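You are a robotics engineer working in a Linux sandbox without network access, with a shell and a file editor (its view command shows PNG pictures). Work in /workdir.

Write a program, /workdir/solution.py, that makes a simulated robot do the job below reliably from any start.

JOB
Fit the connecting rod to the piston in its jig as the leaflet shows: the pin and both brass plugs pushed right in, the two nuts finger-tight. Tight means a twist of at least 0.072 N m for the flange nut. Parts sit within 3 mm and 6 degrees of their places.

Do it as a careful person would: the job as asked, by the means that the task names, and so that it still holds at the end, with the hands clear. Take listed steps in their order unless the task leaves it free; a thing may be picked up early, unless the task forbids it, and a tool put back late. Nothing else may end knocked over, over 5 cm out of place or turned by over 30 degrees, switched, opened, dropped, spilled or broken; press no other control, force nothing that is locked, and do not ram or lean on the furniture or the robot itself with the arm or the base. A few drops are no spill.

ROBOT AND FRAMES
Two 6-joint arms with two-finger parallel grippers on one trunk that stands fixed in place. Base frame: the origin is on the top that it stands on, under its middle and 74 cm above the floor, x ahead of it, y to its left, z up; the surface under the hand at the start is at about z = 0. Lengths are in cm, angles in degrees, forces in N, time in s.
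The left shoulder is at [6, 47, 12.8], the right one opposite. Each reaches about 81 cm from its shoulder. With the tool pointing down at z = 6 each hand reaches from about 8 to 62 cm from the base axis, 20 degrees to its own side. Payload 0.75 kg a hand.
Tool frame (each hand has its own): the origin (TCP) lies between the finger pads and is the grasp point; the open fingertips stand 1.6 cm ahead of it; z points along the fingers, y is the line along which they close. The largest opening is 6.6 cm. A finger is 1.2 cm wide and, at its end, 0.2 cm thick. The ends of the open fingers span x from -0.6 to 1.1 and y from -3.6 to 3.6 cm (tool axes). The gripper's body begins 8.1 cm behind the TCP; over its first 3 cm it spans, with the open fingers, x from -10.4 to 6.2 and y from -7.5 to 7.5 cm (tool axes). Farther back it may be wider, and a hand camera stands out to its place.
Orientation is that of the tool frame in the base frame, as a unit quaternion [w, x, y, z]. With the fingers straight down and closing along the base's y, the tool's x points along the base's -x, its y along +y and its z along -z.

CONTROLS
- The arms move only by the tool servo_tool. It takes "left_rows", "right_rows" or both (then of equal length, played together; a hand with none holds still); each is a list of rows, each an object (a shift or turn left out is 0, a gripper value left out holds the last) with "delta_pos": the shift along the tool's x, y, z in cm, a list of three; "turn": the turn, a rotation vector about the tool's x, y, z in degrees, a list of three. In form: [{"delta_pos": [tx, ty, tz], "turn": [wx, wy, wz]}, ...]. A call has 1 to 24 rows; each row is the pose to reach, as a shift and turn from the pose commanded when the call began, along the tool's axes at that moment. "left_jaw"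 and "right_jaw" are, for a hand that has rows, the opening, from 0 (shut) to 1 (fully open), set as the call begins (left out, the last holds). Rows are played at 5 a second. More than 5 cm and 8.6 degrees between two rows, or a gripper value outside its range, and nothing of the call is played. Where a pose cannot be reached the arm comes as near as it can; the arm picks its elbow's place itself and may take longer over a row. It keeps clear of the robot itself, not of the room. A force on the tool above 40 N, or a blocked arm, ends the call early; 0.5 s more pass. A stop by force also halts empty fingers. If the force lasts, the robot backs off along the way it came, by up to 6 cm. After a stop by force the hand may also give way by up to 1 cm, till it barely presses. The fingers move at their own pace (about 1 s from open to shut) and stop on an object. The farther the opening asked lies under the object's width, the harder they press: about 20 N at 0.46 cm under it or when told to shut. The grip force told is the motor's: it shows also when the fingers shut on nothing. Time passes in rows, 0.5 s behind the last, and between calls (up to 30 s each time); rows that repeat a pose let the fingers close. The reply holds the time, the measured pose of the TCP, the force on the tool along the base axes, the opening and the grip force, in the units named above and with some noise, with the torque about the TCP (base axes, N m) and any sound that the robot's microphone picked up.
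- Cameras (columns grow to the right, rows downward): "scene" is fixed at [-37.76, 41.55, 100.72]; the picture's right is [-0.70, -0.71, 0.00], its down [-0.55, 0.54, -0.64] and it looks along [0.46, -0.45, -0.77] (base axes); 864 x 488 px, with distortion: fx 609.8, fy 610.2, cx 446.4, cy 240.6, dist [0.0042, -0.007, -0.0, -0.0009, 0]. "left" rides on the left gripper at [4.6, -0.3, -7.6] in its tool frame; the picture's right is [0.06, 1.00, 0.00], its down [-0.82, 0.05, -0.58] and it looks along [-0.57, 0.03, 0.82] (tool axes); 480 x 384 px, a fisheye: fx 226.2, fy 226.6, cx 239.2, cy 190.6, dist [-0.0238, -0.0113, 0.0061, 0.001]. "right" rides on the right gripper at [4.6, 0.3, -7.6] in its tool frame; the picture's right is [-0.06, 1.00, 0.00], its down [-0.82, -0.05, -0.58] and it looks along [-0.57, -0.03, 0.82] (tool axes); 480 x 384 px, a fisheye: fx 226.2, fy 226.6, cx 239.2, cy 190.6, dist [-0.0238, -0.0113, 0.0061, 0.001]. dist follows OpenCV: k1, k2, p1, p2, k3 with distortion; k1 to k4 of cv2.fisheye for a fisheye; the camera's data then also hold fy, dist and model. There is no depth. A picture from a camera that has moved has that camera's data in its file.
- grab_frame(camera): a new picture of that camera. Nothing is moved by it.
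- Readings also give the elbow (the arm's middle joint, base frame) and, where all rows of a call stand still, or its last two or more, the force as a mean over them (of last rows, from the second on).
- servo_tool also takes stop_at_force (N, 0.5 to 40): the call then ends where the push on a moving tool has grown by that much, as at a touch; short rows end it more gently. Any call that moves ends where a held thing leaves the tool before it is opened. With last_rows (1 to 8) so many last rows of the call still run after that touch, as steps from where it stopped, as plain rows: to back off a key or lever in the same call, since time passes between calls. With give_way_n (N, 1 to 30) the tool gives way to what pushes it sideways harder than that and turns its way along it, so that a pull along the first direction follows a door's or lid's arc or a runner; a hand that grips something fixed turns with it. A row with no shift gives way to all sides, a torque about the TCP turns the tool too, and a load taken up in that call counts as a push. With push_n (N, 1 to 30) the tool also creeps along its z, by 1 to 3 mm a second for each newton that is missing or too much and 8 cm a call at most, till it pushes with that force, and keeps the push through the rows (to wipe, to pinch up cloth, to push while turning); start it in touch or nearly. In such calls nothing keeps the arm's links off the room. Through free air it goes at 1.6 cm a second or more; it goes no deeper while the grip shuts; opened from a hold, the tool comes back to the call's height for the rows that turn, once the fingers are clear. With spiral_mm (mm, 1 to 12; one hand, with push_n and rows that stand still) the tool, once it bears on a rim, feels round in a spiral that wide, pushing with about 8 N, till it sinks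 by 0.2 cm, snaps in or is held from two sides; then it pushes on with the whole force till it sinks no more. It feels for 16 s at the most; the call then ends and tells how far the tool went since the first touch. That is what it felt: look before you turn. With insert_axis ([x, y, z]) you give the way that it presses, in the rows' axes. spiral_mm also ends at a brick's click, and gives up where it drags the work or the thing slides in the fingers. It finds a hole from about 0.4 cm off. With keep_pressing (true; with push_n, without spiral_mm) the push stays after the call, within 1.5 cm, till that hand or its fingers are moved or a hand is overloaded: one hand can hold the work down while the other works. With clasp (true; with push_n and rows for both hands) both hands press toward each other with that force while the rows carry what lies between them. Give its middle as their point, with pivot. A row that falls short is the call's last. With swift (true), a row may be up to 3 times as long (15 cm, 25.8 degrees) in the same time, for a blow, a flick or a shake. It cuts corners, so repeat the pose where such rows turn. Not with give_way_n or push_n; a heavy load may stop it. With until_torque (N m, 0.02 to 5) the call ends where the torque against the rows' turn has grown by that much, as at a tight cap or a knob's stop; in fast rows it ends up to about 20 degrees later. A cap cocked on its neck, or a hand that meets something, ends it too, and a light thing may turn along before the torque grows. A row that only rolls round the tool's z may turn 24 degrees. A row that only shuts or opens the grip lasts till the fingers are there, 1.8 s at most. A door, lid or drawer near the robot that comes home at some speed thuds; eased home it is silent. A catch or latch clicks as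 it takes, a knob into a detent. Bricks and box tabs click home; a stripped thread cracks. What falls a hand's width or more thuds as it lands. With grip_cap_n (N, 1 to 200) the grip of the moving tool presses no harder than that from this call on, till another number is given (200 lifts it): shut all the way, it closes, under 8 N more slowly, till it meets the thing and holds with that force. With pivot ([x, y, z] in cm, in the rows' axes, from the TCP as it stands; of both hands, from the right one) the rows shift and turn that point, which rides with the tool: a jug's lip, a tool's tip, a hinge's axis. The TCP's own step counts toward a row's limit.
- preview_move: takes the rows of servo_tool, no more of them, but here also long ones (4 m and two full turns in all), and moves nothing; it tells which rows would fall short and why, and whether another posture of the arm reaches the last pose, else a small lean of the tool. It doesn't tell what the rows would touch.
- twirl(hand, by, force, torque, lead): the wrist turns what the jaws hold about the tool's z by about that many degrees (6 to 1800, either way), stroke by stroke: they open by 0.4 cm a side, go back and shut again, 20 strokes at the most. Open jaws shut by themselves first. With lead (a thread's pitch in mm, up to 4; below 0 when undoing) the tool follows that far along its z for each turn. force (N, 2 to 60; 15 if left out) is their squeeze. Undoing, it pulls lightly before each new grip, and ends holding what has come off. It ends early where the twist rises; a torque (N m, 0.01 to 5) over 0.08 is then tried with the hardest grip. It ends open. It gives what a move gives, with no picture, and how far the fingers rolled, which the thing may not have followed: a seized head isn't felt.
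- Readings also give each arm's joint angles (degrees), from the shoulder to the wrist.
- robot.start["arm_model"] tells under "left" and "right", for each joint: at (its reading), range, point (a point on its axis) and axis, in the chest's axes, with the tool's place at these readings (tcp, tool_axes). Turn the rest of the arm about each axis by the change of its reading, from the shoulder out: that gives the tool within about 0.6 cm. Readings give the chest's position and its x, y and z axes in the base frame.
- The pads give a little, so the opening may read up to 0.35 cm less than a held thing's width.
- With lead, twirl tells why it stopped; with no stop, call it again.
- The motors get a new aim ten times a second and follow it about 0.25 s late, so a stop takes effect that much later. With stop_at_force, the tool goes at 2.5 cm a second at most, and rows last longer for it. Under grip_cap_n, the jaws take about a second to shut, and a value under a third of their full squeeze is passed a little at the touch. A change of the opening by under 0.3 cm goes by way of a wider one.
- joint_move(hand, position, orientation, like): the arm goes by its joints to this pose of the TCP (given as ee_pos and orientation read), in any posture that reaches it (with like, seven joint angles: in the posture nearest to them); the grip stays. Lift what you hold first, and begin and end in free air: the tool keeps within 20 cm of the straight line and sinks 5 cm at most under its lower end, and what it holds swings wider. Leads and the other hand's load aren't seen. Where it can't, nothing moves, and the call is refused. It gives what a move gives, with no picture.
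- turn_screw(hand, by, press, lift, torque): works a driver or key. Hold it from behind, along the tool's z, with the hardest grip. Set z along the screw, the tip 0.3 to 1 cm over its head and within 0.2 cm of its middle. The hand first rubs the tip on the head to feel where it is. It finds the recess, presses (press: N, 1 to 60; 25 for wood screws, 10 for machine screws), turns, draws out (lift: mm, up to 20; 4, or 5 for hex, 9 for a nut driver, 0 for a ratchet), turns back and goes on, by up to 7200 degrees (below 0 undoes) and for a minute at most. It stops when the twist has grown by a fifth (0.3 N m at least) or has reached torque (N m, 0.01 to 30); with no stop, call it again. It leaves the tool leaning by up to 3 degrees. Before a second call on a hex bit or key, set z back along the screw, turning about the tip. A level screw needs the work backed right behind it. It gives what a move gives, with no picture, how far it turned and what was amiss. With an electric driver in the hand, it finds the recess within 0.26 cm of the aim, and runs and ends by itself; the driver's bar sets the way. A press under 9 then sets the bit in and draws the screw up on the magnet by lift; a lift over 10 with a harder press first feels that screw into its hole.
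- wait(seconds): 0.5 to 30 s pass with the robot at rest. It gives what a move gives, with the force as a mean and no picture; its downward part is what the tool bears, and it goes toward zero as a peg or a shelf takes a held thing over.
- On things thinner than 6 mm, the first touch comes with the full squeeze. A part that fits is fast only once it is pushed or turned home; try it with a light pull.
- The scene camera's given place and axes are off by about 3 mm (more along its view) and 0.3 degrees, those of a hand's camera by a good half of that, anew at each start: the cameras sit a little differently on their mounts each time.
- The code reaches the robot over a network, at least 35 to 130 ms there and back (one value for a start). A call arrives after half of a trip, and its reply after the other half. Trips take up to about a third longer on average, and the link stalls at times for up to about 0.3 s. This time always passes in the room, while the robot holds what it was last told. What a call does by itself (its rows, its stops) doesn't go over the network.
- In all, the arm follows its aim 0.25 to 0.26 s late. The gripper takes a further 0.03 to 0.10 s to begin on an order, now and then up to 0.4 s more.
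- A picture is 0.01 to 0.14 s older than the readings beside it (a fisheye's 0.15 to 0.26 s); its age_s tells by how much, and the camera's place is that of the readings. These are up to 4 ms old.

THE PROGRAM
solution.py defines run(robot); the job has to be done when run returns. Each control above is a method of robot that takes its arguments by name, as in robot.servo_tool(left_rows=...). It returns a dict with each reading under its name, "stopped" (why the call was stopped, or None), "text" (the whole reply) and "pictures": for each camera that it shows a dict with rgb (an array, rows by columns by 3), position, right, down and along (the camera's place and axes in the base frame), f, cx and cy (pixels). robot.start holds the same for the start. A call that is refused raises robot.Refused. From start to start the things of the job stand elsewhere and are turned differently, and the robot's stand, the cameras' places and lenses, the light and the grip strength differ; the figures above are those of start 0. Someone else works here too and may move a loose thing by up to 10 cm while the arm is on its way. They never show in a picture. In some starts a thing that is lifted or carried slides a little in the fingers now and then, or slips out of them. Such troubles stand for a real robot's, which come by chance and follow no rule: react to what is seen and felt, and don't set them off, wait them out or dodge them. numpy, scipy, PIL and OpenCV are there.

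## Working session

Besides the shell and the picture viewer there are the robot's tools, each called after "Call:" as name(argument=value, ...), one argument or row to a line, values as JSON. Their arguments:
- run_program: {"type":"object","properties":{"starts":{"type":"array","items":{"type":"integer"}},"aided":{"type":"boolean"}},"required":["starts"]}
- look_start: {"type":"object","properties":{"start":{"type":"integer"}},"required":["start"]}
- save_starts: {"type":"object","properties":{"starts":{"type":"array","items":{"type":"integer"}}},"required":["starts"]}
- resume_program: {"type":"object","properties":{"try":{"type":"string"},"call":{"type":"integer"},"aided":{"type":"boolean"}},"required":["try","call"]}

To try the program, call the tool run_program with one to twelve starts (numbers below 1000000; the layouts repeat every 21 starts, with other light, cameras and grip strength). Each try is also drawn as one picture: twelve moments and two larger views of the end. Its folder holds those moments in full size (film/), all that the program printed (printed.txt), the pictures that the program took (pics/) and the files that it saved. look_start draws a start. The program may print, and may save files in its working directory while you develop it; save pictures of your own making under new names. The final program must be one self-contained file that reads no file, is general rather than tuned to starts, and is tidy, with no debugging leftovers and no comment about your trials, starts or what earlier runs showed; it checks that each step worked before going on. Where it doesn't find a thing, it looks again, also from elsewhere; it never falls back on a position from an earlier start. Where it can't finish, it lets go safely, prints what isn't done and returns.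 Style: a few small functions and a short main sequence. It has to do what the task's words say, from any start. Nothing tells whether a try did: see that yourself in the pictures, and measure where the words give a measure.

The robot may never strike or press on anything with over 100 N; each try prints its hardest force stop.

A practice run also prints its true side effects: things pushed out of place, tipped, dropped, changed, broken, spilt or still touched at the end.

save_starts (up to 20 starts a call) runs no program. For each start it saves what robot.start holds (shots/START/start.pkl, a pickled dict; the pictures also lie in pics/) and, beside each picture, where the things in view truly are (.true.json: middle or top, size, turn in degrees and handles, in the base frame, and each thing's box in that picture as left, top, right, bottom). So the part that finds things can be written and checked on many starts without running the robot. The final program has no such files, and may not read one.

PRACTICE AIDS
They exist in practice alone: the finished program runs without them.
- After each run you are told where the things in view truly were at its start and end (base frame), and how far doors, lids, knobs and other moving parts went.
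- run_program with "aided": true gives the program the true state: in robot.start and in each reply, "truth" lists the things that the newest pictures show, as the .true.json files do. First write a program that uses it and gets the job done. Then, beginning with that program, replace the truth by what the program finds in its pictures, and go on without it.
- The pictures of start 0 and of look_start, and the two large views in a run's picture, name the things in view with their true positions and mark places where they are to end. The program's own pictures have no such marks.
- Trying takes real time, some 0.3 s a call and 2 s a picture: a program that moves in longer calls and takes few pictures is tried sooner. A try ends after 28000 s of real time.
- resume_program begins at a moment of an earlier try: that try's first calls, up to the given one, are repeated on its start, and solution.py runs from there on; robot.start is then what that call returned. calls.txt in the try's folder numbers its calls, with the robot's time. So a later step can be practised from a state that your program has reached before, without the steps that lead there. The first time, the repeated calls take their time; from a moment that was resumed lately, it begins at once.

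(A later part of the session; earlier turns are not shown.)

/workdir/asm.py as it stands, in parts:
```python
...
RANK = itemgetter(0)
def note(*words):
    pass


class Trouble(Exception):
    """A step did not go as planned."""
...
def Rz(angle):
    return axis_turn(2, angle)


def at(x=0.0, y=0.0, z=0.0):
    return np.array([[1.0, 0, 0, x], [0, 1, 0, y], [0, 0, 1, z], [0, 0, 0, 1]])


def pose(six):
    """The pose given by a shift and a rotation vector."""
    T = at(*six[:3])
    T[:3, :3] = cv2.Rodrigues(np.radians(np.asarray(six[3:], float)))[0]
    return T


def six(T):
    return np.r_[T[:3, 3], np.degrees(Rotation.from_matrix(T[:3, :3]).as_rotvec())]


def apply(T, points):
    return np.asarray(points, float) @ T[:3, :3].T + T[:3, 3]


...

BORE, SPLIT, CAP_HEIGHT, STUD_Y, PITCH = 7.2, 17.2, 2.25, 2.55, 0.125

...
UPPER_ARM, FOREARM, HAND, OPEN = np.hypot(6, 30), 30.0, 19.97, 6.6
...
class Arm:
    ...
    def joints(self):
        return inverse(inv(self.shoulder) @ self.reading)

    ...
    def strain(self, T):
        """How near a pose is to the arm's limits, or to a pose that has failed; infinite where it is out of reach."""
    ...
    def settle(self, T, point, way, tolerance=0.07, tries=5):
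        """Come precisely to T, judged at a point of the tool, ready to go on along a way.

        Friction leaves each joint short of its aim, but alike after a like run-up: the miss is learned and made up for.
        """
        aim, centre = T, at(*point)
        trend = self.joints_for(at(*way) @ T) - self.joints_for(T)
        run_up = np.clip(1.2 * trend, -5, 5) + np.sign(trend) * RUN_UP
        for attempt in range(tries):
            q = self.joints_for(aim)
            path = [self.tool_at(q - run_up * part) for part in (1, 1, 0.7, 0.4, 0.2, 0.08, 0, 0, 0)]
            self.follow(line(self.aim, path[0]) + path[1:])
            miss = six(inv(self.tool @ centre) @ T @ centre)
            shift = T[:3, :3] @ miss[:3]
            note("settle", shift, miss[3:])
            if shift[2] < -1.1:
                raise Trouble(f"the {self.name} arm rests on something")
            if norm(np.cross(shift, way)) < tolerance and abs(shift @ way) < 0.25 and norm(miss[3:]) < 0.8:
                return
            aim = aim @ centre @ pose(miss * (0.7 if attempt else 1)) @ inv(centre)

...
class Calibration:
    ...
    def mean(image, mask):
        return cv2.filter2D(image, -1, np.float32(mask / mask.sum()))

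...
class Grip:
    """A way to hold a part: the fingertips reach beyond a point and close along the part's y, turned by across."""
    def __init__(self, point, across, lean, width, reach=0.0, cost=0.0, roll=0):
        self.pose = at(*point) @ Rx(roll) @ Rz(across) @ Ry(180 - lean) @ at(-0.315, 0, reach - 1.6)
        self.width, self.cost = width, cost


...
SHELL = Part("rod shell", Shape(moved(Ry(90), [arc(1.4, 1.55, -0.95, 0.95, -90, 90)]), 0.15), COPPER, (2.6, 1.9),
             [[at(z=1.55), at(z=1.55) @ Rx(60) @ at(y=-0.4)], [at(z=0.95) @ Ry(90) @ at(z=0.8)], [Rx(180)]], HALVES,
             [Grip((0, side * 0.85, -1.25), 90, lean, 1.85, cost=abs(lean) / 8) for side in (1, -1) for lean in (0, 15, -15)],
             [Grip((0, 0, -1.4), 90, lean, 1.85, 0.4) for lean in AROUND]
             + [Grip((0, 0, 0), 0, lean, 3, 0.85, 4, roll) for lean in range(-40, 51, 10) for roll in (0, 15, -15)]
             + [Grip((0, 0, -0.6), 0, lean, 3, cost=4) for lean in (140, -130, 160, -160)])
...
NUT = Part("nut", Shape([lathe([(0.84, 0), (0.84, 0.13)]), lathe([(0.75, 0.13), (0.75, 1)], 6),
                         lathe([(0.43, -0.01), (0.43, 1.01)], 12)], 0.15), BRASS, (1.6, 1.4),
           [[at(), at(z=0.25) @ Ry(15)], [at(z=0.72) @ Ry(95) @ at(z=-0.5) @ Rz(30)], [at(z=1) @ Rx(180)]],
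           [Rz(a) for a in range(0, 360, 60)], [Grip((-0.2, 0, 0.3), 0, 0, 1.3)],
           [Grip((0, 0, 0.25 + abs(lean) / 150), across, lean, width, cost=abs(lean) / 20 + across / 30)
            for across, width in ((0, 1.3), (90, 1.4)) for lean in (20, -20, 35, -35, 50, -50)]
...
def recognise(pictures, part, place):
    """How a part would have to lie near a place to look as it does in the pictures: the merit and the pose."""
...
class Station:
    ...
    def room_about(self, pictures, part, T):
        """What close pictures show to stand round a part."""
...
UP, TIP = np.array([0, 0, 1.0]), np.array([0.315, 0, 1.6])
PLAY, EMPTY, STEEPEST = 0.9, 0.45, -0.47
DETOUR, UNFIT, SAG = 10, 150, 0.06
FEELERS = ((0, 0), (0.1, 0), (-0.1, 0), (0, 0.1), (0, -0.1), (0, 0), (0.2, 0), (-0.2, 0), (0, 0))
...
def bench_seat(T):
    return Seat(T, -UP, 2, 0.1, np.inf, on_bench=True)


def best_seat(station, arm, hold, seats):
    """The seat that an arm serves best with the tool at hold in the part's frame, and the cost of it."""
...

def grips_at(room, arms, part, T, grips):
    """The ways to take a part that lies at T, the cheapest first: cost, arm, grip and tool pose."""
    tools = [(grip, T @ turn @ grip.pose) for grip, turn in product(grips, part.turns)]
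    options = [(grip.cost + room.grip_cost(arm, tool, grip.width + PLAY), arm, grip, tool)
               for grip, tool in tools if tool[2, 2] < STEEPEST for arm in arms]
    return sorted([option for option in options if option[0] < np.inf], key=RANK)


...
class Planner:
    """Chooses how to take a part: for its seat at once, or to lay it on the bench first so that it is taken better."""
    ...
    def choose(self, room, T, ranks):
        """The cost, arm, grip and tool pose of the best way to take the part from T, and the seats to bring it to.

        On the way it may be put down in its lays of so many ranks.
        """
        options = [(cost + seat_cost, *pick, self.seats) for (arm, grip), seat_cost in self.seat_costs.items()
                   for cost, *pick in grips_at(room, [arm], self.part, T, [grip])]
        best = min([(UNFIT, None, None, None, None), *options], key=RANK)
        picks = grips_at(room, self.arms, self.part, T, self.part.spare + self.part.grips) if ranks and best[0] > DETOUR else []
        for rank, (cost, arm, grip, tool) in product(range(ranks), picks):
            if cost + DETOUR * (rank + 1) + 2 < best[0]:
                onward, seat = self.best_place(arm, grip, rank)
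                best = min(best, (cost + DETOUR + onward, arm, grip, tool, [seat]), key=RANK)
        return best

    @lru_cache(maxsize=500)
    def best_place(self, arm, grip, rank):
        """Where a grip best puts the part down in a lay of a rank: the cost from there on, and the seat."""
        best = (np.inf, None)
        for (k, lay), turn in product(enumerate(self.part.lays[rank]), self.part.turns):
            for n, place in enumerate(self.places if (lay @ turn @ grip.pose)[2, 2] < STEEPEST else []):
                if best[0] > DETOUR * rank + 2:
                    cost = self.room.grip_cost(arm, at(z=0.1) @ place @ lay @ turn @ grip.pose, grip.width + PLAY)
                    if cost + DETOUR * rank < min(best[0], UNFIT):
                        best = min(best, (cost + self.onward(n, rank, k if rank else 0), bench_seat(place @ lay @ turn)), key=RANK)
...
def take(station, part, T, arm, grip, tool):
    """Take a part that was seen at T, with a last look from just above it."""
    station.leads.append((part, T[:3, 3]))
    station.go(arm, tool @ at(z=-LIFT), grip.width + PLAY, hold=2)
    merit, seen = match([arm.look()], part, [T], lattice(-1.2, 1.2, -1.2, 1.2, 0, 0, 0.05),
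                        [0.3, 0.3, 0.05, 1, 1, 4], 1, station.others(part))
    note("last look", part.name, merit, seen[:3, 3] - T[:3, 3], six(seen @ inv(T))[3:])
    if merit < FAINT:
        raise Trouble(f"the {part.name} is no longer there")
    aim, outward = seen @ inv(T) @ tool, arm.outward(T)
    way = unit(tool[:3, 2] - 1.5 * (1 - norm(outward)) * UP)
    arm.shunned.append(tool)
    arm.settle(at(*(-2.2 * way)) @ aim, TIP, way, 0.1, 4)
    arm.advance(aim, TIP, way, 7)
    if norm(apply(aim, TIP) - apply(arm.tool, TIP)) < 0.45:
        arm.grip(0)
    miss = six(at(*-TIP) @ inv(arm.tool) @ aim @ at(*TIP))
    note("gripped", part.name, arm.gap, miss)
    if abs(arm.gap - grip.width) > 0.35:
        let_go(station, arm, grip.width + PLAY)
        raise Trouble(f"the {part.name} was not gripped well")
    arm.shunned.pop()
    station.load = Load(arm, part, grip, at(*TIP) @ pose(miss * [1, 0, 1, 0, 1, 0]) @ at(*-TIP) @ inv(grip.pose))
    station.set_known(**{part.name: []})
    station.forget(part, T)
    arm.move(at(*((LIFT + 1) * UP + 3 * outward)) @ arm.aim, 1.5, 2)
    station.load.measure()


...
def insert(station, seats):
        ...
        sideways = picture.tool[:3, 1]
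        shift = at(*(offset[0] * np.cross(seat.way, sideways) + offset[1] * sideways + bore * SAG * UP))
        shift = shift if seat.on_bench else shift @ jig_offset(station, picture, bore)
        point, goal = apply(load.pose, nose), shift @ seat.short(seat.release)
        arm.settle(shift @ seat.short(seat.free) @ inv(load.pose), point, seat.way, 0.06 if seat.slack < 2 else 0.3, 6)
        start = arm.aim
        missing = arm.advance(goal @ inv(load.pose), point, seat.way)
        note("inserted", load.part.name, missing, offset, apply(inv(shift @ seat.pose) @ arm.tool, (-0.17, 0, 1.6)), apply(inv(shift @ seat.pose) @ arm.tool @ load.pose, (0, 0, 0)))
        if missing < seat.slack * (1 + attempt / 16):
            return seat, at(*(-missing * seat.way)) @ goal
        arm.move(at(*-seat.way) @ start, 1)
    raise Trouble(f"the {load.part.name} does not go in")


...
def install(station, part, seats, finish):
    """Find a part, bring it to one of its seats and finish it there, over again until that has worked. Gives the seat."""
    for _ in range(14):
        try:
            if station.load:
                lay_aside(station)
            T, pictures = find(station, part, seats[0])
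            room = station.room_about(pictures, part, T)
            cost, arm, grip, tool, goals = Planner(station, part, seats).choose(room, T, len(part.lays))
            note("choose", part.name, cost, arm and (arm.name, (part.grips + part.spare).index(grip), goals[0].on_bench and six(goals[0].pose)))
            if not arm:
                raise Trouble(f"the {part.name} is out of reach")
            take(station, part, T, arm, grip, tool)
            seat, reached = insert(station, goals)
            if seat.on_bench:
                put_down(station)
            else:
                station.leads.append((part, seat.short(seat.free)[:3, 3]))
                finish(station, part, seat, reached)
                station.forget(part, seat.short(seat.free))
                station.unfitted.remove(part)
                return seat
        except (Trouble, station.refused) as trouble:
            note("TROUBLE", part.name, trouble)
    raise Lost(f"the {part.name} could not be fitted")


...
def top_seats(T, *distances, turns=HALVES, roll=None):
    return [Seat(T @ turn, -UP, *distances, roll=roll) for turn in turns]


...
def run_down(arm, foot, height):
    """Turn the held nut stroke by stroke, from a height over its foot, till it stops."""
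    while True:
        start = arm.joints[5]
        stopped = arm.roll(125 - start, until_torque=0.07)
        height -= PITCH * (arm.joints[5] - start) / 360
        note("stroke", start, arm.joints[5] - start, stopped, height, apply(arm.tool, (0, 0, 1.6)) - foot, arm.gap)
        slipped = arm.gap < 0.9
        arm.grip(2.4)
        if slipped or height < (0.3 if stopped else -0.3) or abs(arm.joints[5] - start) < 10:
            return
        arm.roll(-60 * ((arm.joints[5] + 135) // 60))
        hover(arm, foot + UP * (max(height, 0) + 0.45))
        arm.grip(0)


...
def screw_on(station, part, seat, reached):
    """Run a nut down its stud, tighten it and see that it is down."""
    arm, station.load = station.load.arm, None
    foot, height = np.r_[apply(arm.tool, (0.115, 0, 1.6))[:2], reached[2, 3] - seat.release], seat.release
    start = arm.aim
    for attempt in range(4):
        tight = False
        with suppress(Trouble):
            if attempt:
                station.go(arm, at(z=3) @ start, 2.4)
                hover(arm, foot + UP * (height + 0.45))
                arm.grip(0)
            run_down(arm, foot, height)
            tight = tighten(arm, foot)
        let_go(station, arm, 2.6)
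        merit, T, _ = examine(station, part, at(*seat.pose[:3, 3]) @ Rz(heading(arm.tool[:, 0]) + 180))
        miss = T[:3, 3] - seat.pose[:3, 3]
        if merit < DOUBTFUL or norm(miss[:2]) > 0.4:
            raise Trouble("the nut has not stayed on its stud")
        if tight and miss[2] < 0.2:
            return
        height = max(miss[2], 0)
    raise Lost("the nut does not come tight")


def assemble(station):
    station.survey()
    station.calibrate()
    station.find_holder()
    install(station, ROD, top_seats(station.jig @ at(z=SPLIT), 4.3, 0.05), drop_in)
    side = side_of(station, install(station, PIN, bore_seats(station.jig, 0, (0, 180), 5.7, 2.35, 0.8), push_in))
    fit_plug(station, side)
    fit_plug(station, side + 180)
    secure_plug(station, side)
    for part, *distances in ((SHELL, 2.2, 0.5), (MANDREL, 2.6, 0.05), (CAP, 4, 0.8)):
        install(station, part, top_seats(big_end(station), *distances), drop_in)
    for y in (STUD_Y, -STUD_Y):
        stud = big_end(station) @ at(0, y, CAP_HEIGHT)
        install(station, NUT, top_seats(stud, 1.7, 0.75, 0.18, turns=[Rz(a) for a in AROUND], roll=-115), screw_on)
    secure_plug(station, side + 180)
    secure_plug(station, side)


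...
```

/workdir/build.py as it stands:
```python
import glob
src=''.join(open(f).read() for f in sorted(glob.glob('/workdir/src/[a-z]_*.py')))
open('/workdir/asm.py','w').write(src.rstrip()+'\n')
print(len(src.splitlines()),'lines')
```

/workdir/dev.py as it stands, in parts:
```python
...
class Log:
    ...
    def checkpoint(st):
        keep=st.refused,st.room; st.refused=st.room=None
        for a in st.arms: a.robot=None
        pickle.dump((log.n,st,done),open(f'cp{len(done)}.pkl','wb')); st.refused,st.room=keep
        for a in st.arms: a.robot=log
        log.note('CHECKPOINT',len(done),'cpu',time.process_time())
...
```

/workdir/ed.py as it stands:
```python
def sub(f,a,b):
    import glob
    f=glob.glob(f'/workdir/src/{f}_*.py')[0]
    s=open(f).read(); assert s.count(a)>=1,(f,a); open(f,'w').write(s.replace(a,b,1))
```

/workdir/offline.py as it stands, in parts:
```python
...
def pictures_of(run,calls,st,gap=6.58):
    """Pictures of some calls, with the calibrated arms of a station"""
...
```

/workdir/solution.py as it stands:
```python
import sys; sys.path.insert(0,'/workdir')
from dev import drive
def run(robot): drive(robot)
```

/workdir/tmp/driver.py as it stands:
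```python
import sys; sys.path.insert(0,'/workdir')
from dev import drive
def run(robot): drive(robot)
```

```bash
cd /workdir; cat > p4.py <<'EOF'
from ed import sub
sub('d','if shift[2] < -1.1:','if shift[2] < -1.1 and (attempt or self.reply[self.name + "_force"][2] > 10):')
sub('g','''        self.width, self.cost = width, cost
''','''        self.width, self.narrowest, self.cost = width, width - 0.35, cost
''')
sub('j','''def grips_at(room, arms, part, T, grips):
    """The ways to take a part that lies at T, the cheapest first: cost, arm, grip and tool pose."""
    tools = [(grip, T @ turn @ grip.pose) for grip, turn in product(grips, part.turns)]
''','''def grips_at(room, arms, poses, grips):
    """The ways to take a part that lies at any of some like poses, the cheapest first: cost, arm, grip and tool pose."""
    tools = [(grip, T @ grip.pose) for grip, T in product(grips, poses)]
''')
sub('j','''        options = [(cost + seat_cost, *pick, self.seats) for (arm, grip), seat_cost in self.seat_costs.items()
                   for cost, *pick in grips_at(room, [arm], self.part, T, [grip])]
''','''        poses = T @ self.part.turns
        options = [(cost + seat_cost, *pick, self.seats) for (arm, grip), seat_cost in self.seat_costs.items()
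                   for cost, *pick in grips_at(room, [arm], poses, [grip])]
''')
sub('j','grips_at(room, self.arms, self.part, T, self.part.spare + self.part.grips)','grips_at(room, self.arms, poses, self.part.spare + self.part.grips)')
sub('j','''    @lru_cache(maxsize=500)
''','''    def fetch(self, room, T):
        """The ways to take the part round its middle from any side, only to lay it as it is where there is more room."""
        grips, points = [], apply(T, self.part.shape.points)
        for yaw, lean, reach in product(range(0, 360, 15), (0, 20, -20, 40, -40, 55, -55), (0, 0.4)):
            low, high = np.percentile(apply(Rz(-yaw), points), (0, 100), axis=0)
            grip = Grip((low + high) / 2, 0, lean, high[1] - low[1], reach, FETCH + 5 * (high[1] - low[1] - reach))
            grip.pose, grip.narrowest = inv(T) @ Rz(yaw) @ grip.pose, EMPTY
            grips += [grip] * bool(grip.width < OPEN - PLAY)
        lay = at(*-points.mean(0)[:2], -points[:, 2].min()) @ T
        seats = [bench_seat(place @ lay) for place in self.places]
        return [(*pick, seats) for pick in grips_at(room, self.arms, [T], grips) if seats]

    @lru_cache(maxsize=500)
''')
sub('j','DETOUR, UNFIT, SAG = 10, 150, 0.06','DETOUR, FETCH, UNFIT, SAG = 10, 50, 170, 0.06')
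sub('j','if abs(arm.gap - grip.width) > 0.35:','if not grip.narrowest < arm.gap < grip.width + 0.35:')
sub('j','if missing < seat.slack * (1 + attempt / 16):','if missing < seat.slack + attempt / 80:')
sub('k','for _ in range(14):','for _ in range(24):')
sub('k','''            cost, arm, grip, tool, goals = Planner(station, part, seats).choose(room, T, len(part.lays))
            note("choose", part.name, cost, arm and (arm.name, (part.grips + part.spare).index(grip), goals[0].on_bench and six(goals[0].pose)))
''','''            planner = Planner(station, part, seats)
            cost, arm, grip, tool, goals = min([planner.choose(room, T, len(part.lays)), *planner.fetch(room, T)], key=RANK)
            note("choose", part.name, cost, arm and (arm.name, (part.grips + part.spare + [grip]).index(grip), grip.narrowest == EMPTY and "FETCH", goals[0].on_bench and six(goals[0].pose)))
''')
sub('k','''        slipped = arm.gap < 0.9
        arm.grip(2.4)
        if slipped or height < (0.3 if stopped else -0.3) or abs(arm.joints[5] - start) < 10:
''','''        if arm.gap < 0.9:
            raise Trouble("the nut has slipped out")
        arm.grip(2.4)
        if height < (0.3 if stopped else -0.3) or abs(arm.joints[5] - start) < 10:
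''')
sub('k','''reached[2, 3] - seat.release], seat.release
''','''reached[2, 3] - THREAD], THREAD
''')
sub('k','top_seats(stud, 1.7, 0.75, 0.18,','top_seats(stud, 1.7, 0.5, 0.43,')
sub('b','BORE, SPLIT, CAP_HEIGHT, STUD_Y, PITCH = 7.2, 17.2, 2.25, 2.55, 0.125','BORE, SPLIT, CAP_HEIGHT, STUD_Y, THREAD, PITCH = 7.2, 17.2, 2.25, 2.55, 0.75, 0.125')
EOF
python p4.py && python build.py && cat > t_46.py <<'EOF'
from t_hand import *
for run,cp,calls,part,place in (('038_start46',4,[414,416,418],SHELL,[19.5,-15,1]),('038_start49',7,[503,505,507],NUT,[8.3,-2.8,1])):
    st=checkpoint(run,cp)
    pics=pictures_of(run,calls,st)
    merit,T=recognise(pics,part,np.array(place)); print(merit,six(T))
    room=st.room_about(pics,part,T); print('floor',room.floor)
    seats=top_seats(st.jig@at(z=SPLIT),2.2,.5)
    P=Planner(st,part,seats); t=time.time(); print(P.choose(room,T,3)[:2],time.time()-t); t=time.time()
    for c,a,g,tool,s in P.fetch(room,T)[:6]: print(round(c,1),a.name,round(g.width,2),tool[:3,2],tool[:3,1],apply(tool,TIP),round(room.cost(a,tool),1),round(a.strain(tool),1),best_seat(st,a,g.pose,s)[0],best_seat(st,a,g.pose,s)[1].pose[:3,3])
    print(time.time()-t)
EOF
python t_46.py; grep -n grab_frame runs/038_start49/calls.txt | awk '$1+0>495 && $1+0<515' | cut -c1-80
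```

```text
1634 lines
0.29058577139156666 [ 20.04 -14.88   1.92  -5.23  30.35 -11.12]
floor 0.11233286613797389
(np.float64(128.6016826662462), <asm.Arm object at 0x7f83d8feb770>) 1.2803857326507568
76.2 right 3.41 [ 0.34 -0.   -0.94] [-0. -1.  0.] [ 19.89 -14.89   0.98] 0.0 0.0 0.0 [32.37  6.25  1.81]
78.4 right 3.41 [ 0.34 -0.   -0.94] [-0. -1.  0.] [ 19.75 -14.89   1.35] 0.0 0.0 0.0 [32.37  6.25  1.81]
82.1 right 3.1 [ 0.33 -0.09 -0.94] [-0.26 -0.97  0.  ] [ 19.87 -14.85   0.98] 5.5 0.0 0.0 [28.69  6.4   1.81]
84.4 right 3.1 [ 0.33 -0.09 -0.94] [-0.26 -0.97  0.  ] [ 19.74 -14.81   1.35] 5.5 0.0 0.0 [28.69  6.4   1.81]
84.6 right 3.38 [ 0.56 -0.32 -0.77] [ 0.5   0.87 -0.  ] [ 20.11 -14.97   1.05] 5.5 0.0 0.0 [28.69  6.4   1.81]
84.7 right 3.38 [ 0.3  -0.17 -0.94] [-0.5  -0.87  0.  ] [ 20.   -14.91   0.98] 5.5 0.0 0.0 [32.19  6.4   1.81]
1.1046721935272217
0.4280508320264292 [   8.4    -2.75    0.97 -162.56  -77.23    0.02]
floor -0.03878336355799039
(np.float64(79.73146173561975), <asm.Arm object at 0x7f83d8ade780>) 20.7460777759552
78.3 right 1.67 [-0.21  0.79 -0.57] [-0.97 -0.26  0.  ] [ 8.4  -2.75  0.47] 4.6 0.0 32.071883743188025 [32.   -4.5   1.01]
86.2 right 1.67 [ 0.09  0.33 -0.94] [ 0.97 -0.26  0.  ] [ 8.4  -2.75  0.47] 7.4 0.2 0.0 [32.   -4.5   1.01]
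88.4 left 1.67 [ 0.09  0.33 -0.94] [ 0.97 -0.26  0.  ] [ 8.4  -2.75  0.47] 7.1 0.0 0.0 [28.5  -1.    1.01]
95.9 right 1.67 [ 0.21  0.79 -0.57] [-0.97  0.26  0.  ] [ 8.4  -2.75  0.47] 20.6 1.4 32.071883743188025 [32.   -4.5   1.01]
100.8 right 1.67 [-0.41  0.71 -0.57] [-0.87 -0.5  -0.  ] [ 8.4  -2.75  0.47] 30.4 0.0 32.071883743188025 [35.5   2.5   1.01]
102.0 right 1.67 [-0.17  0.62 -0.77] [-0.97 -0.26  0.  ] [ 8.4  -2.75  0.47] 31.1 0.6 0.0 [42.5   6.    1.01]
0.7807493209838867
497:497 1026.5 s grab_frame
499:499 1030.7 s grab_frame
501:501 1034.4 s grab_frame
503:503 1043.7 s grab_frame
505:505 1047.0 s grab_frame
507:507 1050.7 s grab_frame
509:509 1085.0 s grab_frame
511:511 1088.3 s grab_frame
514:514 1130.2 s grab_frame
```

```bash
cd /workdir; cp tmp/driver.py solution.py; python -c "import asm"; ls runs | tail -30 | tr '\n' ' '; df -h /workdir | tail -1
```

```text
032_start2 033_start3 034_start10 034_start11 034_start12 034_start13 034_start14 034_start15 034_start16 034_start17 034_start18 034_start19 035_start19 036_start17 037_start0 037_start1 037_start13 037_start19 037_start2 037_start3 038_start4 038_start44 038_start46 038_start47 038_start48 038_start49 038_start50 038_start51 038_start60 038_start63 /dev/vda        252G  9.7G   72G  12% /
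```

Call:
run_program(
  starts=[67,88,52,53,54,77,57,58,59,76],
  aided=true,
)

```text
start 67: the program ran to its end; ended at 1147 s after 518 calls; force stops 0; side effects: pn piston tipped; pn piston was pushed out of place; picture: runs/039_start67/film.png
truly, at the start (base frame, cm): connecting rod middle [28.3, 17.1, 9.0], turned -120.0 degrees; gudgeon pin middle [-6.2, 28.2, 0.8], turned 124.0 degrees; pin plug middle [9.1, 21.2, 0.7], turned -142.0 degrees; pin plug middle [-3.1, 34.8, 0.7], turned -112.0 degrees; rod shell middle [18.4, -12.6, 1.1], turned -93.0 degrees; setting mandrel middle [7.0, -32.6, 1.7], turned 28.0 degrees; rod cap middle [7.2, -15.3, 1.1], turned -65.0 degrees; flange nut middle [-7.7, -21.0, 0.5], turned 96.0 degrees; flange nut middle [9.8, -27.5, 0.5], turned -90.0 degrees; leaflet middle [34.4, -27.7, 13.3], turned -83.0 degrees; piston middle [11.0, 5.0, 7.1], turned -90.0 degrees; rod holder middle [28.3, 17.1, 6.1], turned -120.0 degrees; mandrel holder middle [16.0, -19.1, 1.1], turned -85.0 degrees; nut holder middle [4.0, -24.0, 0.9], turned -90.0 degrees; pin holder middle [3.0, 31.0, 1.1], turned -90.0 degrees
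truly, at the end (base frame, cm): connecting rod middle [27.7, 8.7, 2.3], turned -104.0 degrees; pin plug middle [22.6, 11.5, 4.5], turned -105.0 degrees; pin plug middle [5.3, 12.7, 0.7], turned -2.0 degrees; rod shell middle [31.7, 6.6, 0.9], turned -110.0 degrees; setting mandrel middle [7.0, -32.6, 1.7], turned 28.0 degrees; rod cap middle [7.2, -15.3, 1.1], turned -65.0 degrees; flange nut middle [-7.7, -21.0, 0.5], turned 96.0 degrees; flange nut middle [9.8, -27.5, 0.5], turned -90.0 degrees; leaflet middle [34.4, -27.7, 13.3], turned -83.0 degrees; blue bench bin middle [54.0, 52.0, 3.8], turned -87.0 degrees; rod holder middle [28.0, 17.3, 6.1], turned -120.0 degrees; pin holder middle [3.0, 31.0, 1.1], turned -90.0 degrees; mandrel holder middle [16.0, -19.1, 1.1], turned -85.0 degrees; nut holder middle [4.0, -24.0, 0.9], turned -90.0 degrees
Stopped because the rod shell is not to be found. Not done: rod shell, mandrel, rod cap, nut, nut

start 88: the program ran to its end; ended at 1915 s after 958 calls; force stops 0; side effects: none; picture: runs/039_start88/film.png
truly, at the start (base frame, cm): connecting rod middle [28.3, 17.1, 9.0], turned -120.0 degrees; gudgeon pin middle [-6.2, 28.2, 0.8], turned 124.0 degrees; pin plug middle [9.1, 21.2, 0.7], turned -142.0 degrees; pin plug middle [-3.1, 34.7, 0.7], turned -112.0 degrees; rod shell middle [18.4, -12.6, 1.1], turned -93.0 degrees; setting mandrel middle [7.0, -32.6, 1.7], turned 28.0 degrees; rod cap middle [7.2, -15.3, 1.1], turned -65.0 degrees; flange nut middle [-7.7, -21.0, 0.5], turned 96.0 degrees; flange nut middle [9.8, -27.5, 0.5], turned -90.0 degrees; leaflet middle [34.4, -27.7, 13.3], turned -83.0 degrees; rod holder middle [28.3, 17.1, 6.1], turned -120.0 degrees; mandrel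 holder middle [16.0, -19.1, 1.1], turned -85.0 degrees; piston middle [11.0, 5.0, 7.1], turned -90.0 degrees; nut holder middle [4.0, -24.0, 0.9], turned -90.0 degrees
truly, at the end (base frame, cm): connecting rod middle [11.0, 5.0, 13.3], turned -90.0 degrees; pin plug middle [11.0, 6.7, 7.2], turned 90.0 degrees; pin plug middle [11.0, 3.1, 7.2], turned -90.0 degrees; setting mandrel middle [11.0, 5.0, 17.2], turned -90.0 degrees; rod cap middle [11.0, 5.0, 18.3], turned -91.0 degrees; flange nut middle [8.5, 5.0, 19.9], turned -20.0 degrees; flange nut middle [13.6, 5.0, 19.9], turned -138.0 degrees; leaflet middle [34.4, -27.7, 13.3], turned -83.0 degrees; blue bench bin middle [54.0, 52.0, 3.8], turned -87.0 degrees; rod holder middle [28.0, 17.3, 6.1], turned -120.0 degrees; pin holder middle [3.0, 31.0, 1.1], turned -90.0 degrees; mandrel holder middle [16.0, -19.1, 1.1], turned -85.0 degrees

start 52: the program ran to its end; ended at 1676 s after 839 calls; force stops 0; side effects: none; picture: runs/039_start52/film.png
truly, at the start (base frame, cm): connecting rod middle [33.3, 11.1, 9.0], turned -82.0 degrees; gudgeon pin middle [1.4, 26.6, 0.8], turned 53.0 degrees; pin plug middle [4.9, 18.0, 0.7], turned -3.0 degrees; pin plug middle [3.1, 35.1, 0.7], turned -54.0 degrees; rod shell middle [20.1, -7.4, 0.8], turned -90.0 degrees; setting mandrel middle [14.8, -29.8, 1.7], turned -100.0 degrees; rod cap middle [29.7, -3.4, 1.1], turned -153.0 degrees; flange nut middle [5.8, -15.1, 0.5], turned -134.0 degrees; flange nut middle [14.9, -20.0, 0.5], turned 87.0 degrees; leaflet middle [48.5, -18.6, 13.3], turned -95.0 degrees; rod holder middle [33.3, 11.1, 6.1], turned -82.0 degrees; piston middle [16.0, 5.0, 7.1], turned -90.0 degrees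; mandrel holder middle [21.0, -19.0, 1.1], turned -90.0 degrees; nut holder middle [9.0, -24.0, 0.9], turned -90.0 degrees; pin holder middle [8.0, 31.0, 1.1], turned -90.0 degrees
truly, at the end (base frame, cm): connecting rod middle [16.0, 5.0, 13.3], turned -90.0 degrees; pin plug middle [16.0, 6.7, 7.2], turned 90.0 degrees; pin plug middle [16.0, 3.2, 7.2], turned -90.0 degrees; setting mandrel middle [16.0, 5.0, 17.2], turned 90.0 degrees; rod cap middle [16.0, 5.0, 18.3], turned 90.0 degrees; flange nut middle [18.6, 5.0, 19.9], turned -136.0 degrees; flange nut middle [13.5, 5.0, 19.9], turned -75.0 degrees; pin holder middle [8.0, 31.0, 1.1], turned -90.0 degrees; mandrel holder middle [21.0, -19.0, 1.1], turned -90.0 degrees; nut holder middle [9.0, -24.0, 0.9], turned -90.0 degrees; leaflet middle [48.5, -18.6, 13.3], turned -95.0 degrees; blue bench bin middle [59.0, 52.0, 3.8], turned -87.0 degrees

start 53: the program ran to its end; ended at 2993 s after 1286 calls; force stops 0; side effects: none; picture: runs/039_start53/film.png
truly, at the start (base frame, cm): connecting rod middle [4.4, -18.3, 9.0], turned 79.0 degrees; gudgeon pin middle [34.0, -24.8, 1.2], turned 1.0 degrees; pin plug middle [23.0, -24.4, 0.7], turned -140.0 degrees; pin plug middle [20.9, -38.1, 0.7], turned -24.0 degrees; rod shell middle [13.7, 8.4, 0.8], turned 104.0 degrees; setting mandrel middle [7.0, 10.7, 1.7], turned 118.0 degrees; rod cap middle [32.5, 12.3, 1.1], turned -24.0 degrees; flange nut middle [25.5, 4.8, 0.5], turned -15.0 degrees; flange nut middle [36.1, 26.2, 0.5], turned 150.0 degrees; piston middle [19.0, -5.0, 7.1], turned 90.0 degrees; pin holder middle [30.6, -28.2, 1.1], turned 92.0 degrees; nut holder middle [26.0, 24.0, 0.9], turned 90.0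 degrees; mandrel holder middle [14.0, 19.0, 1.1], turned 90.0 degrees; rod holder middle [4.4, -18.3, 6.1], turned 79.0 degrees
truly, at the end (base frame, cm): connecting rod middle [19.0, -5.0, 13.3], turned 89.0 degrees; pin plug middle [19.0, -3.2, 7.2], turned 90.0 degrees; pin plug middle [19.0, -6.8, 7.2], turned -90.0 degrees; setting mandrel middle [19.0, -5.0, 17.2], turned -91.0 degrees; rod cap middle [19.0, -5.0, 18.3], turned 90.0 degrees; flange nut middle [16.5, -5.0, 19.9], turned 72.0 degrees; flange nut middle [21.6, -5.0, 19.9], turned 11.0 degrees; pin holder middle [30.6, -28.2, 1.1], turned 92.0 degrees; nut holder middle [26.0, 24.0, 0.9], turned 90.0 degrees; mandrel holder middle [14.0, 19.0, 1.1], turned 90.0 degrees

start 54: the program ran to its end; ended at 1867 s after 905 calls; force stops 0; side effects: none; picture: runs/039_start54/film.png
truly, at the start (base frame, cm): connecting rod middle [33.8, 17.9, 9.0], turned -59.0 degrees; gudgeon pin middle [13.4, 15.0, 1.2], turned -144.0 degrees; pin plug middle [22.1, 10.5, 1.0], turned -106.0 degrees; pin plug middle [12.8, 32.5, 0.7], turned 114.0 degrees; rod shell middle [25.3, -21.4, 1.1], turned -41.0 degrees; setting mandrel middle [14.1, -9.6, 1.7], turned 163.0 degrees; rod cap middle [8.7, -17.0, 1.1], turned 45.0 degrees; flange nut middle [22.8, -12.0, 0.5], turned -174.0 degrees; flange nut middle [9.6, -29.6, 1.7], turned -12.0 degrees; piston middle [16.0, 0.0, 7.1], turned -90.0 degrees; rod holder middle [33.8, 17.9, 6.1], turned -59.0 degrees; leaflet middle [49.6, -22.4, 13.3], turned -107.0 degrees; mandrel holder middle [21.7, -23.9, 1.1], turned -91.0 degrees; pin holder middle [15.4, 19.3, 1.1], turned -60.0 degrees; nut holder middle [7.8, -28.3,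 0.9], turned -110.0 degrees
truly, at the end (base frame, cm): connecting rod middle [16.0, 0.0, 13.3], turned -90.0 degrees; pin plug middle [16.0, 1.7, 7.2], turned 90.0 degrees; pin plug middle [16.0, -1.8, 7.2], turned -90.0 degrees; setting mandrel middle [16.0, 0.0, 17.2], turned -90.0 degrees; rod cap middle [16.0, 0.0, 18.3], turned 90.0 degrees; flange nut middle [13.4, 0.0, 19.9], turned 108.0 degrees; flange nut middle [18.5, 0.0, 19.9], turned 128.0 degrees; mandrel holder middle [21.7, -23.9, 1.1], turned -91.0 degrees; nut holder middle [7.8, -28.3, 0.9], turned -110.0 degrees; leaflet middle [49.6, -22.4, 13.3], turned -107.0 degrees; rod holder middle [33.6, 18.3, 6.1], turned -59.0 degrees; pin holder middle [15.4, 19.3, 1.1], turned -60.0 degrees; blue bench bin middle [59.0, 47.0, 3.8], turned -87.0 degrees

start 77: the program ran to its end; ended at 1660 s after 820 calls; force stops 0; side effects: none; picture: runs/039_start77/film.png
truly, at the start (base frame, cm): connecting rod middle [32.5, 9.9, 9.0], turned -92.0 degrees; gudgeon pin middle [23.6, 18.5, 0.8], turned -82.0 degrees; pin plug middle [9.8, 11.0, 0.7], turned 137.0 degrees; pin plug middle [0.0, 32.7, 0.7], turned -145.0 degrees; rod shell middle [15.8, -31.6, 0.8], turned -170.0 degrees; setting mandrel middle [31.0, 1.2, 1.7], turned -177.0 degrees; rod cap middle [11.7, -13.0, 1.1], turned 146.0 degrees; flange nut middle [-3.0, -13.0, 0.5], turned -120.0 degrees; flange nut middle [14.9, -27.3, 0.5], turned 144.0 degrees; leaflet middle [40.8, -30.3, 13.3], turned -82.0 degrees; mandrel holder middle [21.0, -24.0, 1.1], turned -90.0 degrees; nut holder middle [10.3, -23.3, 0.9], turned -111.0 degrees; blue bench bin middle [59.0, 47.0, 3.8], turned -87.0 degrees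; pin holder middle [20.1, 18.5, 1.1], turned -76.0 degrees
truly, at the end (base frame, cm): connecting rod middle [16.0, 0.0, 13.3], turned -90.0 degrees; pin plug middle [16.0, 1.8, 7.2], turned 90.0 degrees; pin plug middle [16.0, -1.8, 7.2], turned -90.0 degrees; setting mandrel middle [16.0, 0.0, 17.2], turned -90.0 degrees; rod cap middle [16.0, 0.0, 18.3], turned 90.0 degrees; flange nut middle [13.5, 0.0, 19.9], turned -168.0 degrees; flange nut middle [18.6, 0.0, 19.9], turned 46.0 degrees; leaflet middle [40.8, -30.3, 13.3], turned -82.0 degrees; mandrel holder middle [21.0, -24.0, 1.1], turned -90.0 degrees; pin holder middle [20.0, 18.5, 1.1], turned -76.0 degrees; nut holder middle [10.3, -23.3, 0.9], turned -111.0 degrees; blue bench bin middle [59.0, 47.0, 3.8], turned -87.0 degrees

start 57: the program ran to its end; ended at 1413 s after 728 calls; force stops 0; side effects: none; picture: runs/039_start57/film.png
truly, at the start (base frame, cm): connecting rod middle [0.8, -10.9, 9.0], turned 96.0 degrees; gudgeon pin middle [27.6, -23.2, 0.8], turned -168.0 degrees; pin plug middle [18.2, -16.2, 0.7], turned 5.0 degrees; pin plug middle [17.0, -33.0, 0.7], turned -176.0 degrees; rod shell middle [22.3, 39.0, 0.8], turned 96.0 degrees; setting mandrel middle [29.5, 18.7, 1.7], turned 122.0 degrees; rod cap middle [0.7, 12.0, 1.1], turned 46.0 degrees; flange nut middle [20.3, 15.3, 0.5], turned 86.0 degrees; flange nut middle [14.8, 32.3, 0.5], turned -4.0 degrees; nut holder middle [21.0, 29.0, 0.9], turned 90.0 degrees; mandrel holder middle [9.0, 24.0, 1.1], turned 90.0 degrees; pin holder middle [31.9, -21.2, 1.1], turned 106.0 degrees
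truly, at the end (base frame, cm): connecting rod middle [14.0, 0.0, 13.3], turned 90.0 degrees; pin plug middle [14.0, 1.9, 7.2], turned 90.0 degrees; pin plug middle [14.0, -1.7, 7.2], turned -90.0 degrees; setting mandrel middle [14.0, 0.0, 17.2], turned -90.0 degrees; rod cap middle [14.0, 0.0, 18.3], turned -90.0 degrees; flange nut middle [16.6, 0.0, 19.9], turned 110.0 degrees; flange nut middle [11.5, 0.0, 19.9], turned 48.0 degrees; nut holder middle [21.0, 29.0, 0.9], turned 90.0 degrees; pin holder middle [31.9, -21.2, 1.1], turned 106.0 degrees; mandrel holder middle [9.0, 24.0, 1.1], turned 90.0 degrees

start 58: the program ran to its end; ended at 1541 s after 778 calls; force stops 0; side effects: none; picture: runs/039_start58/film.png
truly, at the start (base frame, cm): connecting rod middle [1.8, -22.3, 9.0], turned 125.0 degrees; gudgeon pin middle [25.5, -33.6, 0.8], turned 62.0 degrees; pin plug middle [32.4, -34.3, 0.7], turned -139.0 degrees; pin plug middle [26.9, -52.7, 0.7], turned 99.0 degrees; rod shell middle [11.0, -5.1, 1.8], turned 125.0 degrees; setting mandrel middle [24.8, 29.4, 1.7], turned -100.0 degrees; rod cap middle [0.8, -9.7, 1.1], turned -34.0 degrees; flange nut middle [26.8, 7.1, 0.5], turned 94.0 degrees; flange nut middle [28.4, 18.9, 0.5], turned 175.0 degrees; pin holder middle [16.6, -27.8, 1.1], turned 108.0 degrees; nut holder middle [21.0, 19.0, 0.9], turned 90.0 degrees; piston middle [14.0, -10.0, 7.1], turned 90.0 degrees
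truly, at the end (base frame, cm): connecting rod middle [14.0, -10.0, 13.3], turned -90.0 degrees; pin plug middle [14.0, -11.8, 7.2], turned -90.0 degrees; pin plug middle [14.0, -8.3, 7.2], turned 90.0 degrees; setting mandrel middle [14.0, -9.9, 17.2], turned 90.0 degrees; rod cap middle [14.0, -9.9, 18.3], turned -90.0 degrees; flange nut middle [16.6, -10.0, 19.9], turned -47.0 degrees; flange nut middle [11.5, -10.0, 19.9], turned 167.0 degrees; pin holder middle [16.6, -27.8, 1.1], turned 108.0 degrees; nut holder middle [21.0, 19.0, 0.9], turned 90.0 degrees

start 59: the program ran to its end; ended at 2033 s after 955 calls; force stops 0; side effects: none; picture: runs/039_start59/film.png
truly, at the start (base frame, cm): connecting rod middle [18.0, 17.0, 9.0], turned -90.0 degrees; gudgeon pin middle [2.8, 28.3, 0.8], turned 94.0 degrees; pin plug middle [5.4, 12.1, 0.7], turned -27.0 degrees; pin plug middle [-2.9, 33.4, 0.7], turned -11.0 degrees; rod shell middle [29.2, -11.6, 0.8], turned -142.0 degrees; setting mandrel middle [17.7, -38.3, 1.7], turned -170.0 degrees; rod cap middle [1.2, -16.4, 1.1], turned -54.0 degrees; flange nut middle [3.1, -31.3, 0.5], turned -108.0 degrees; leaflet middle [53.2, -15.3, 13.3], turned -105.0 degrees; blue bench bin middle [59.0, 47.0, 3.8], turned -87.0 degrees; mandrel holder middle [21.0, -24.0, 1.1], turned -90.0 degrees; nut holder middle [9.0, -29.0, 0.9], turned -90.0 degrees; rod holder middle [18.0, 17.0, 6.1], turned -90.0 degrees
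truly, at the end (base frame, cm): connecting rod middle [16.0, 0.0, 13.3], turned -90.0 degrees; pin plug middle [16.0, -1.7, 7.2], turned -90.0 degrees; pin plug middle [16.0, 1.9, 7.2], turned 90.0 degrees; setting mandrel middle [16.0, -0.1, 17.2], turned 90.0 degrees; rod cap middle [16.0, 0.0, 18.3], turned -91.0 degrees; flange nut middle [13.4, 0.0, 19.9], turned 46.0 degrees; flange nut middle [18.5, 0.0, 19.9], turned 131.0 degrees; mandrel holder middle [21.0, -24.0, 1.1], turned -90.0 degrees; nut holder middle [9.0, -29.0, 0.9], turned -90.0 degrees; pin holder middle [8.0, 26.0, 1.1], turned -90.0 degrees; rod holder middle [17.9, 17.4, 6.1], turned -90.0 degrees; blue bench bin middle [59.0, 47.0, 3.8], turned -87.0 degrees

start 76: the program ran to its end; ended at 1633 s after 840 calls; force stops 1, the hardest at 42 N; side effects: none; picture: runs/039_start76/film.png
truly, at the start (base frame, cm): connecting rod middle [21.8, 18.3, 9.0], turned -88.0 degrees; gudgeon pin middle [13.4, 29.0, 0.8], turned -104.0 degrees; pin plug middle [7.7, 13.3, 0.7], turned 97.0 degrees; pin plug middle [3.4, 34.5, 0.7], turned 129.0 degrees; rod shell middle [2.7, -32.1, 0.8], turned 68.0 degrees; setting mandrel middle [15.9, -30.0, 1.7], turned 21.0 degrees; rod cap middle [12.1, -16.6, 1.1], turned -42.0 degrees; flange nut middle [-1.0, -27.1, 0.5], turned 152.0 degrees; flange nut middle [14.9, -25.6, 0.5], turned -89.0 degrees; leaflet middle [39.3, -20.7, 13.3], turned -87.0 degrees; mandrel holder middle [21.0, -24.0, 1.1], turned -90.0 degrees; blue bench bin middle [59.0, 47.0, 3.8], turned -87.0 degrees; rod holder middle [21.8, 18.3, 6.1], turned -88.0 degrees; nut holder middle [9.0, -29.0, 0.9], turned -90.0 degrees; pin holder middle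 [8.0, 26.0, 1.1], turned -90.0 degrees
truly, at the end (base frame, cm): connecting rod middle [16.0, 0.0, 13.3], turned 90.0 degrees; pin plug middle [16.0, 1.8, 7.2], turned 90.0 degrees; pin plug middle [16.0, -1.8, 7.2], turned -90.0 degrees; setting mandrel middle [16.0, -0.1, 17.2], turned 90.0 degrees; rod cap middle [16.0, 0.0, 18.3], turned -90.0 degrees; flange nut middle [18.5, 0.0, 19.9], turned -167.0 degrees; flange nut middle [13.4, 0.0, 19.9], turned 104.0 degrees; leaflet middle [39.3, -20.7, 13.3], turned -87.0 degrees; mandrel holder middle [21.0, -24.0, 1.1], turned -90.0 degrees; nut holder middle [9.0, -29.0, 0.9], turned -90.0 degrees; pin holder middle [8.0, 26.0, 1.1], turned -90.0 degrees; rod holder middle [21.8, 17.4, 6.1], turned -90.0 degrees; blue bench bin middle [59.0, 47.0, 3.8], turned -87.0 degrees
```

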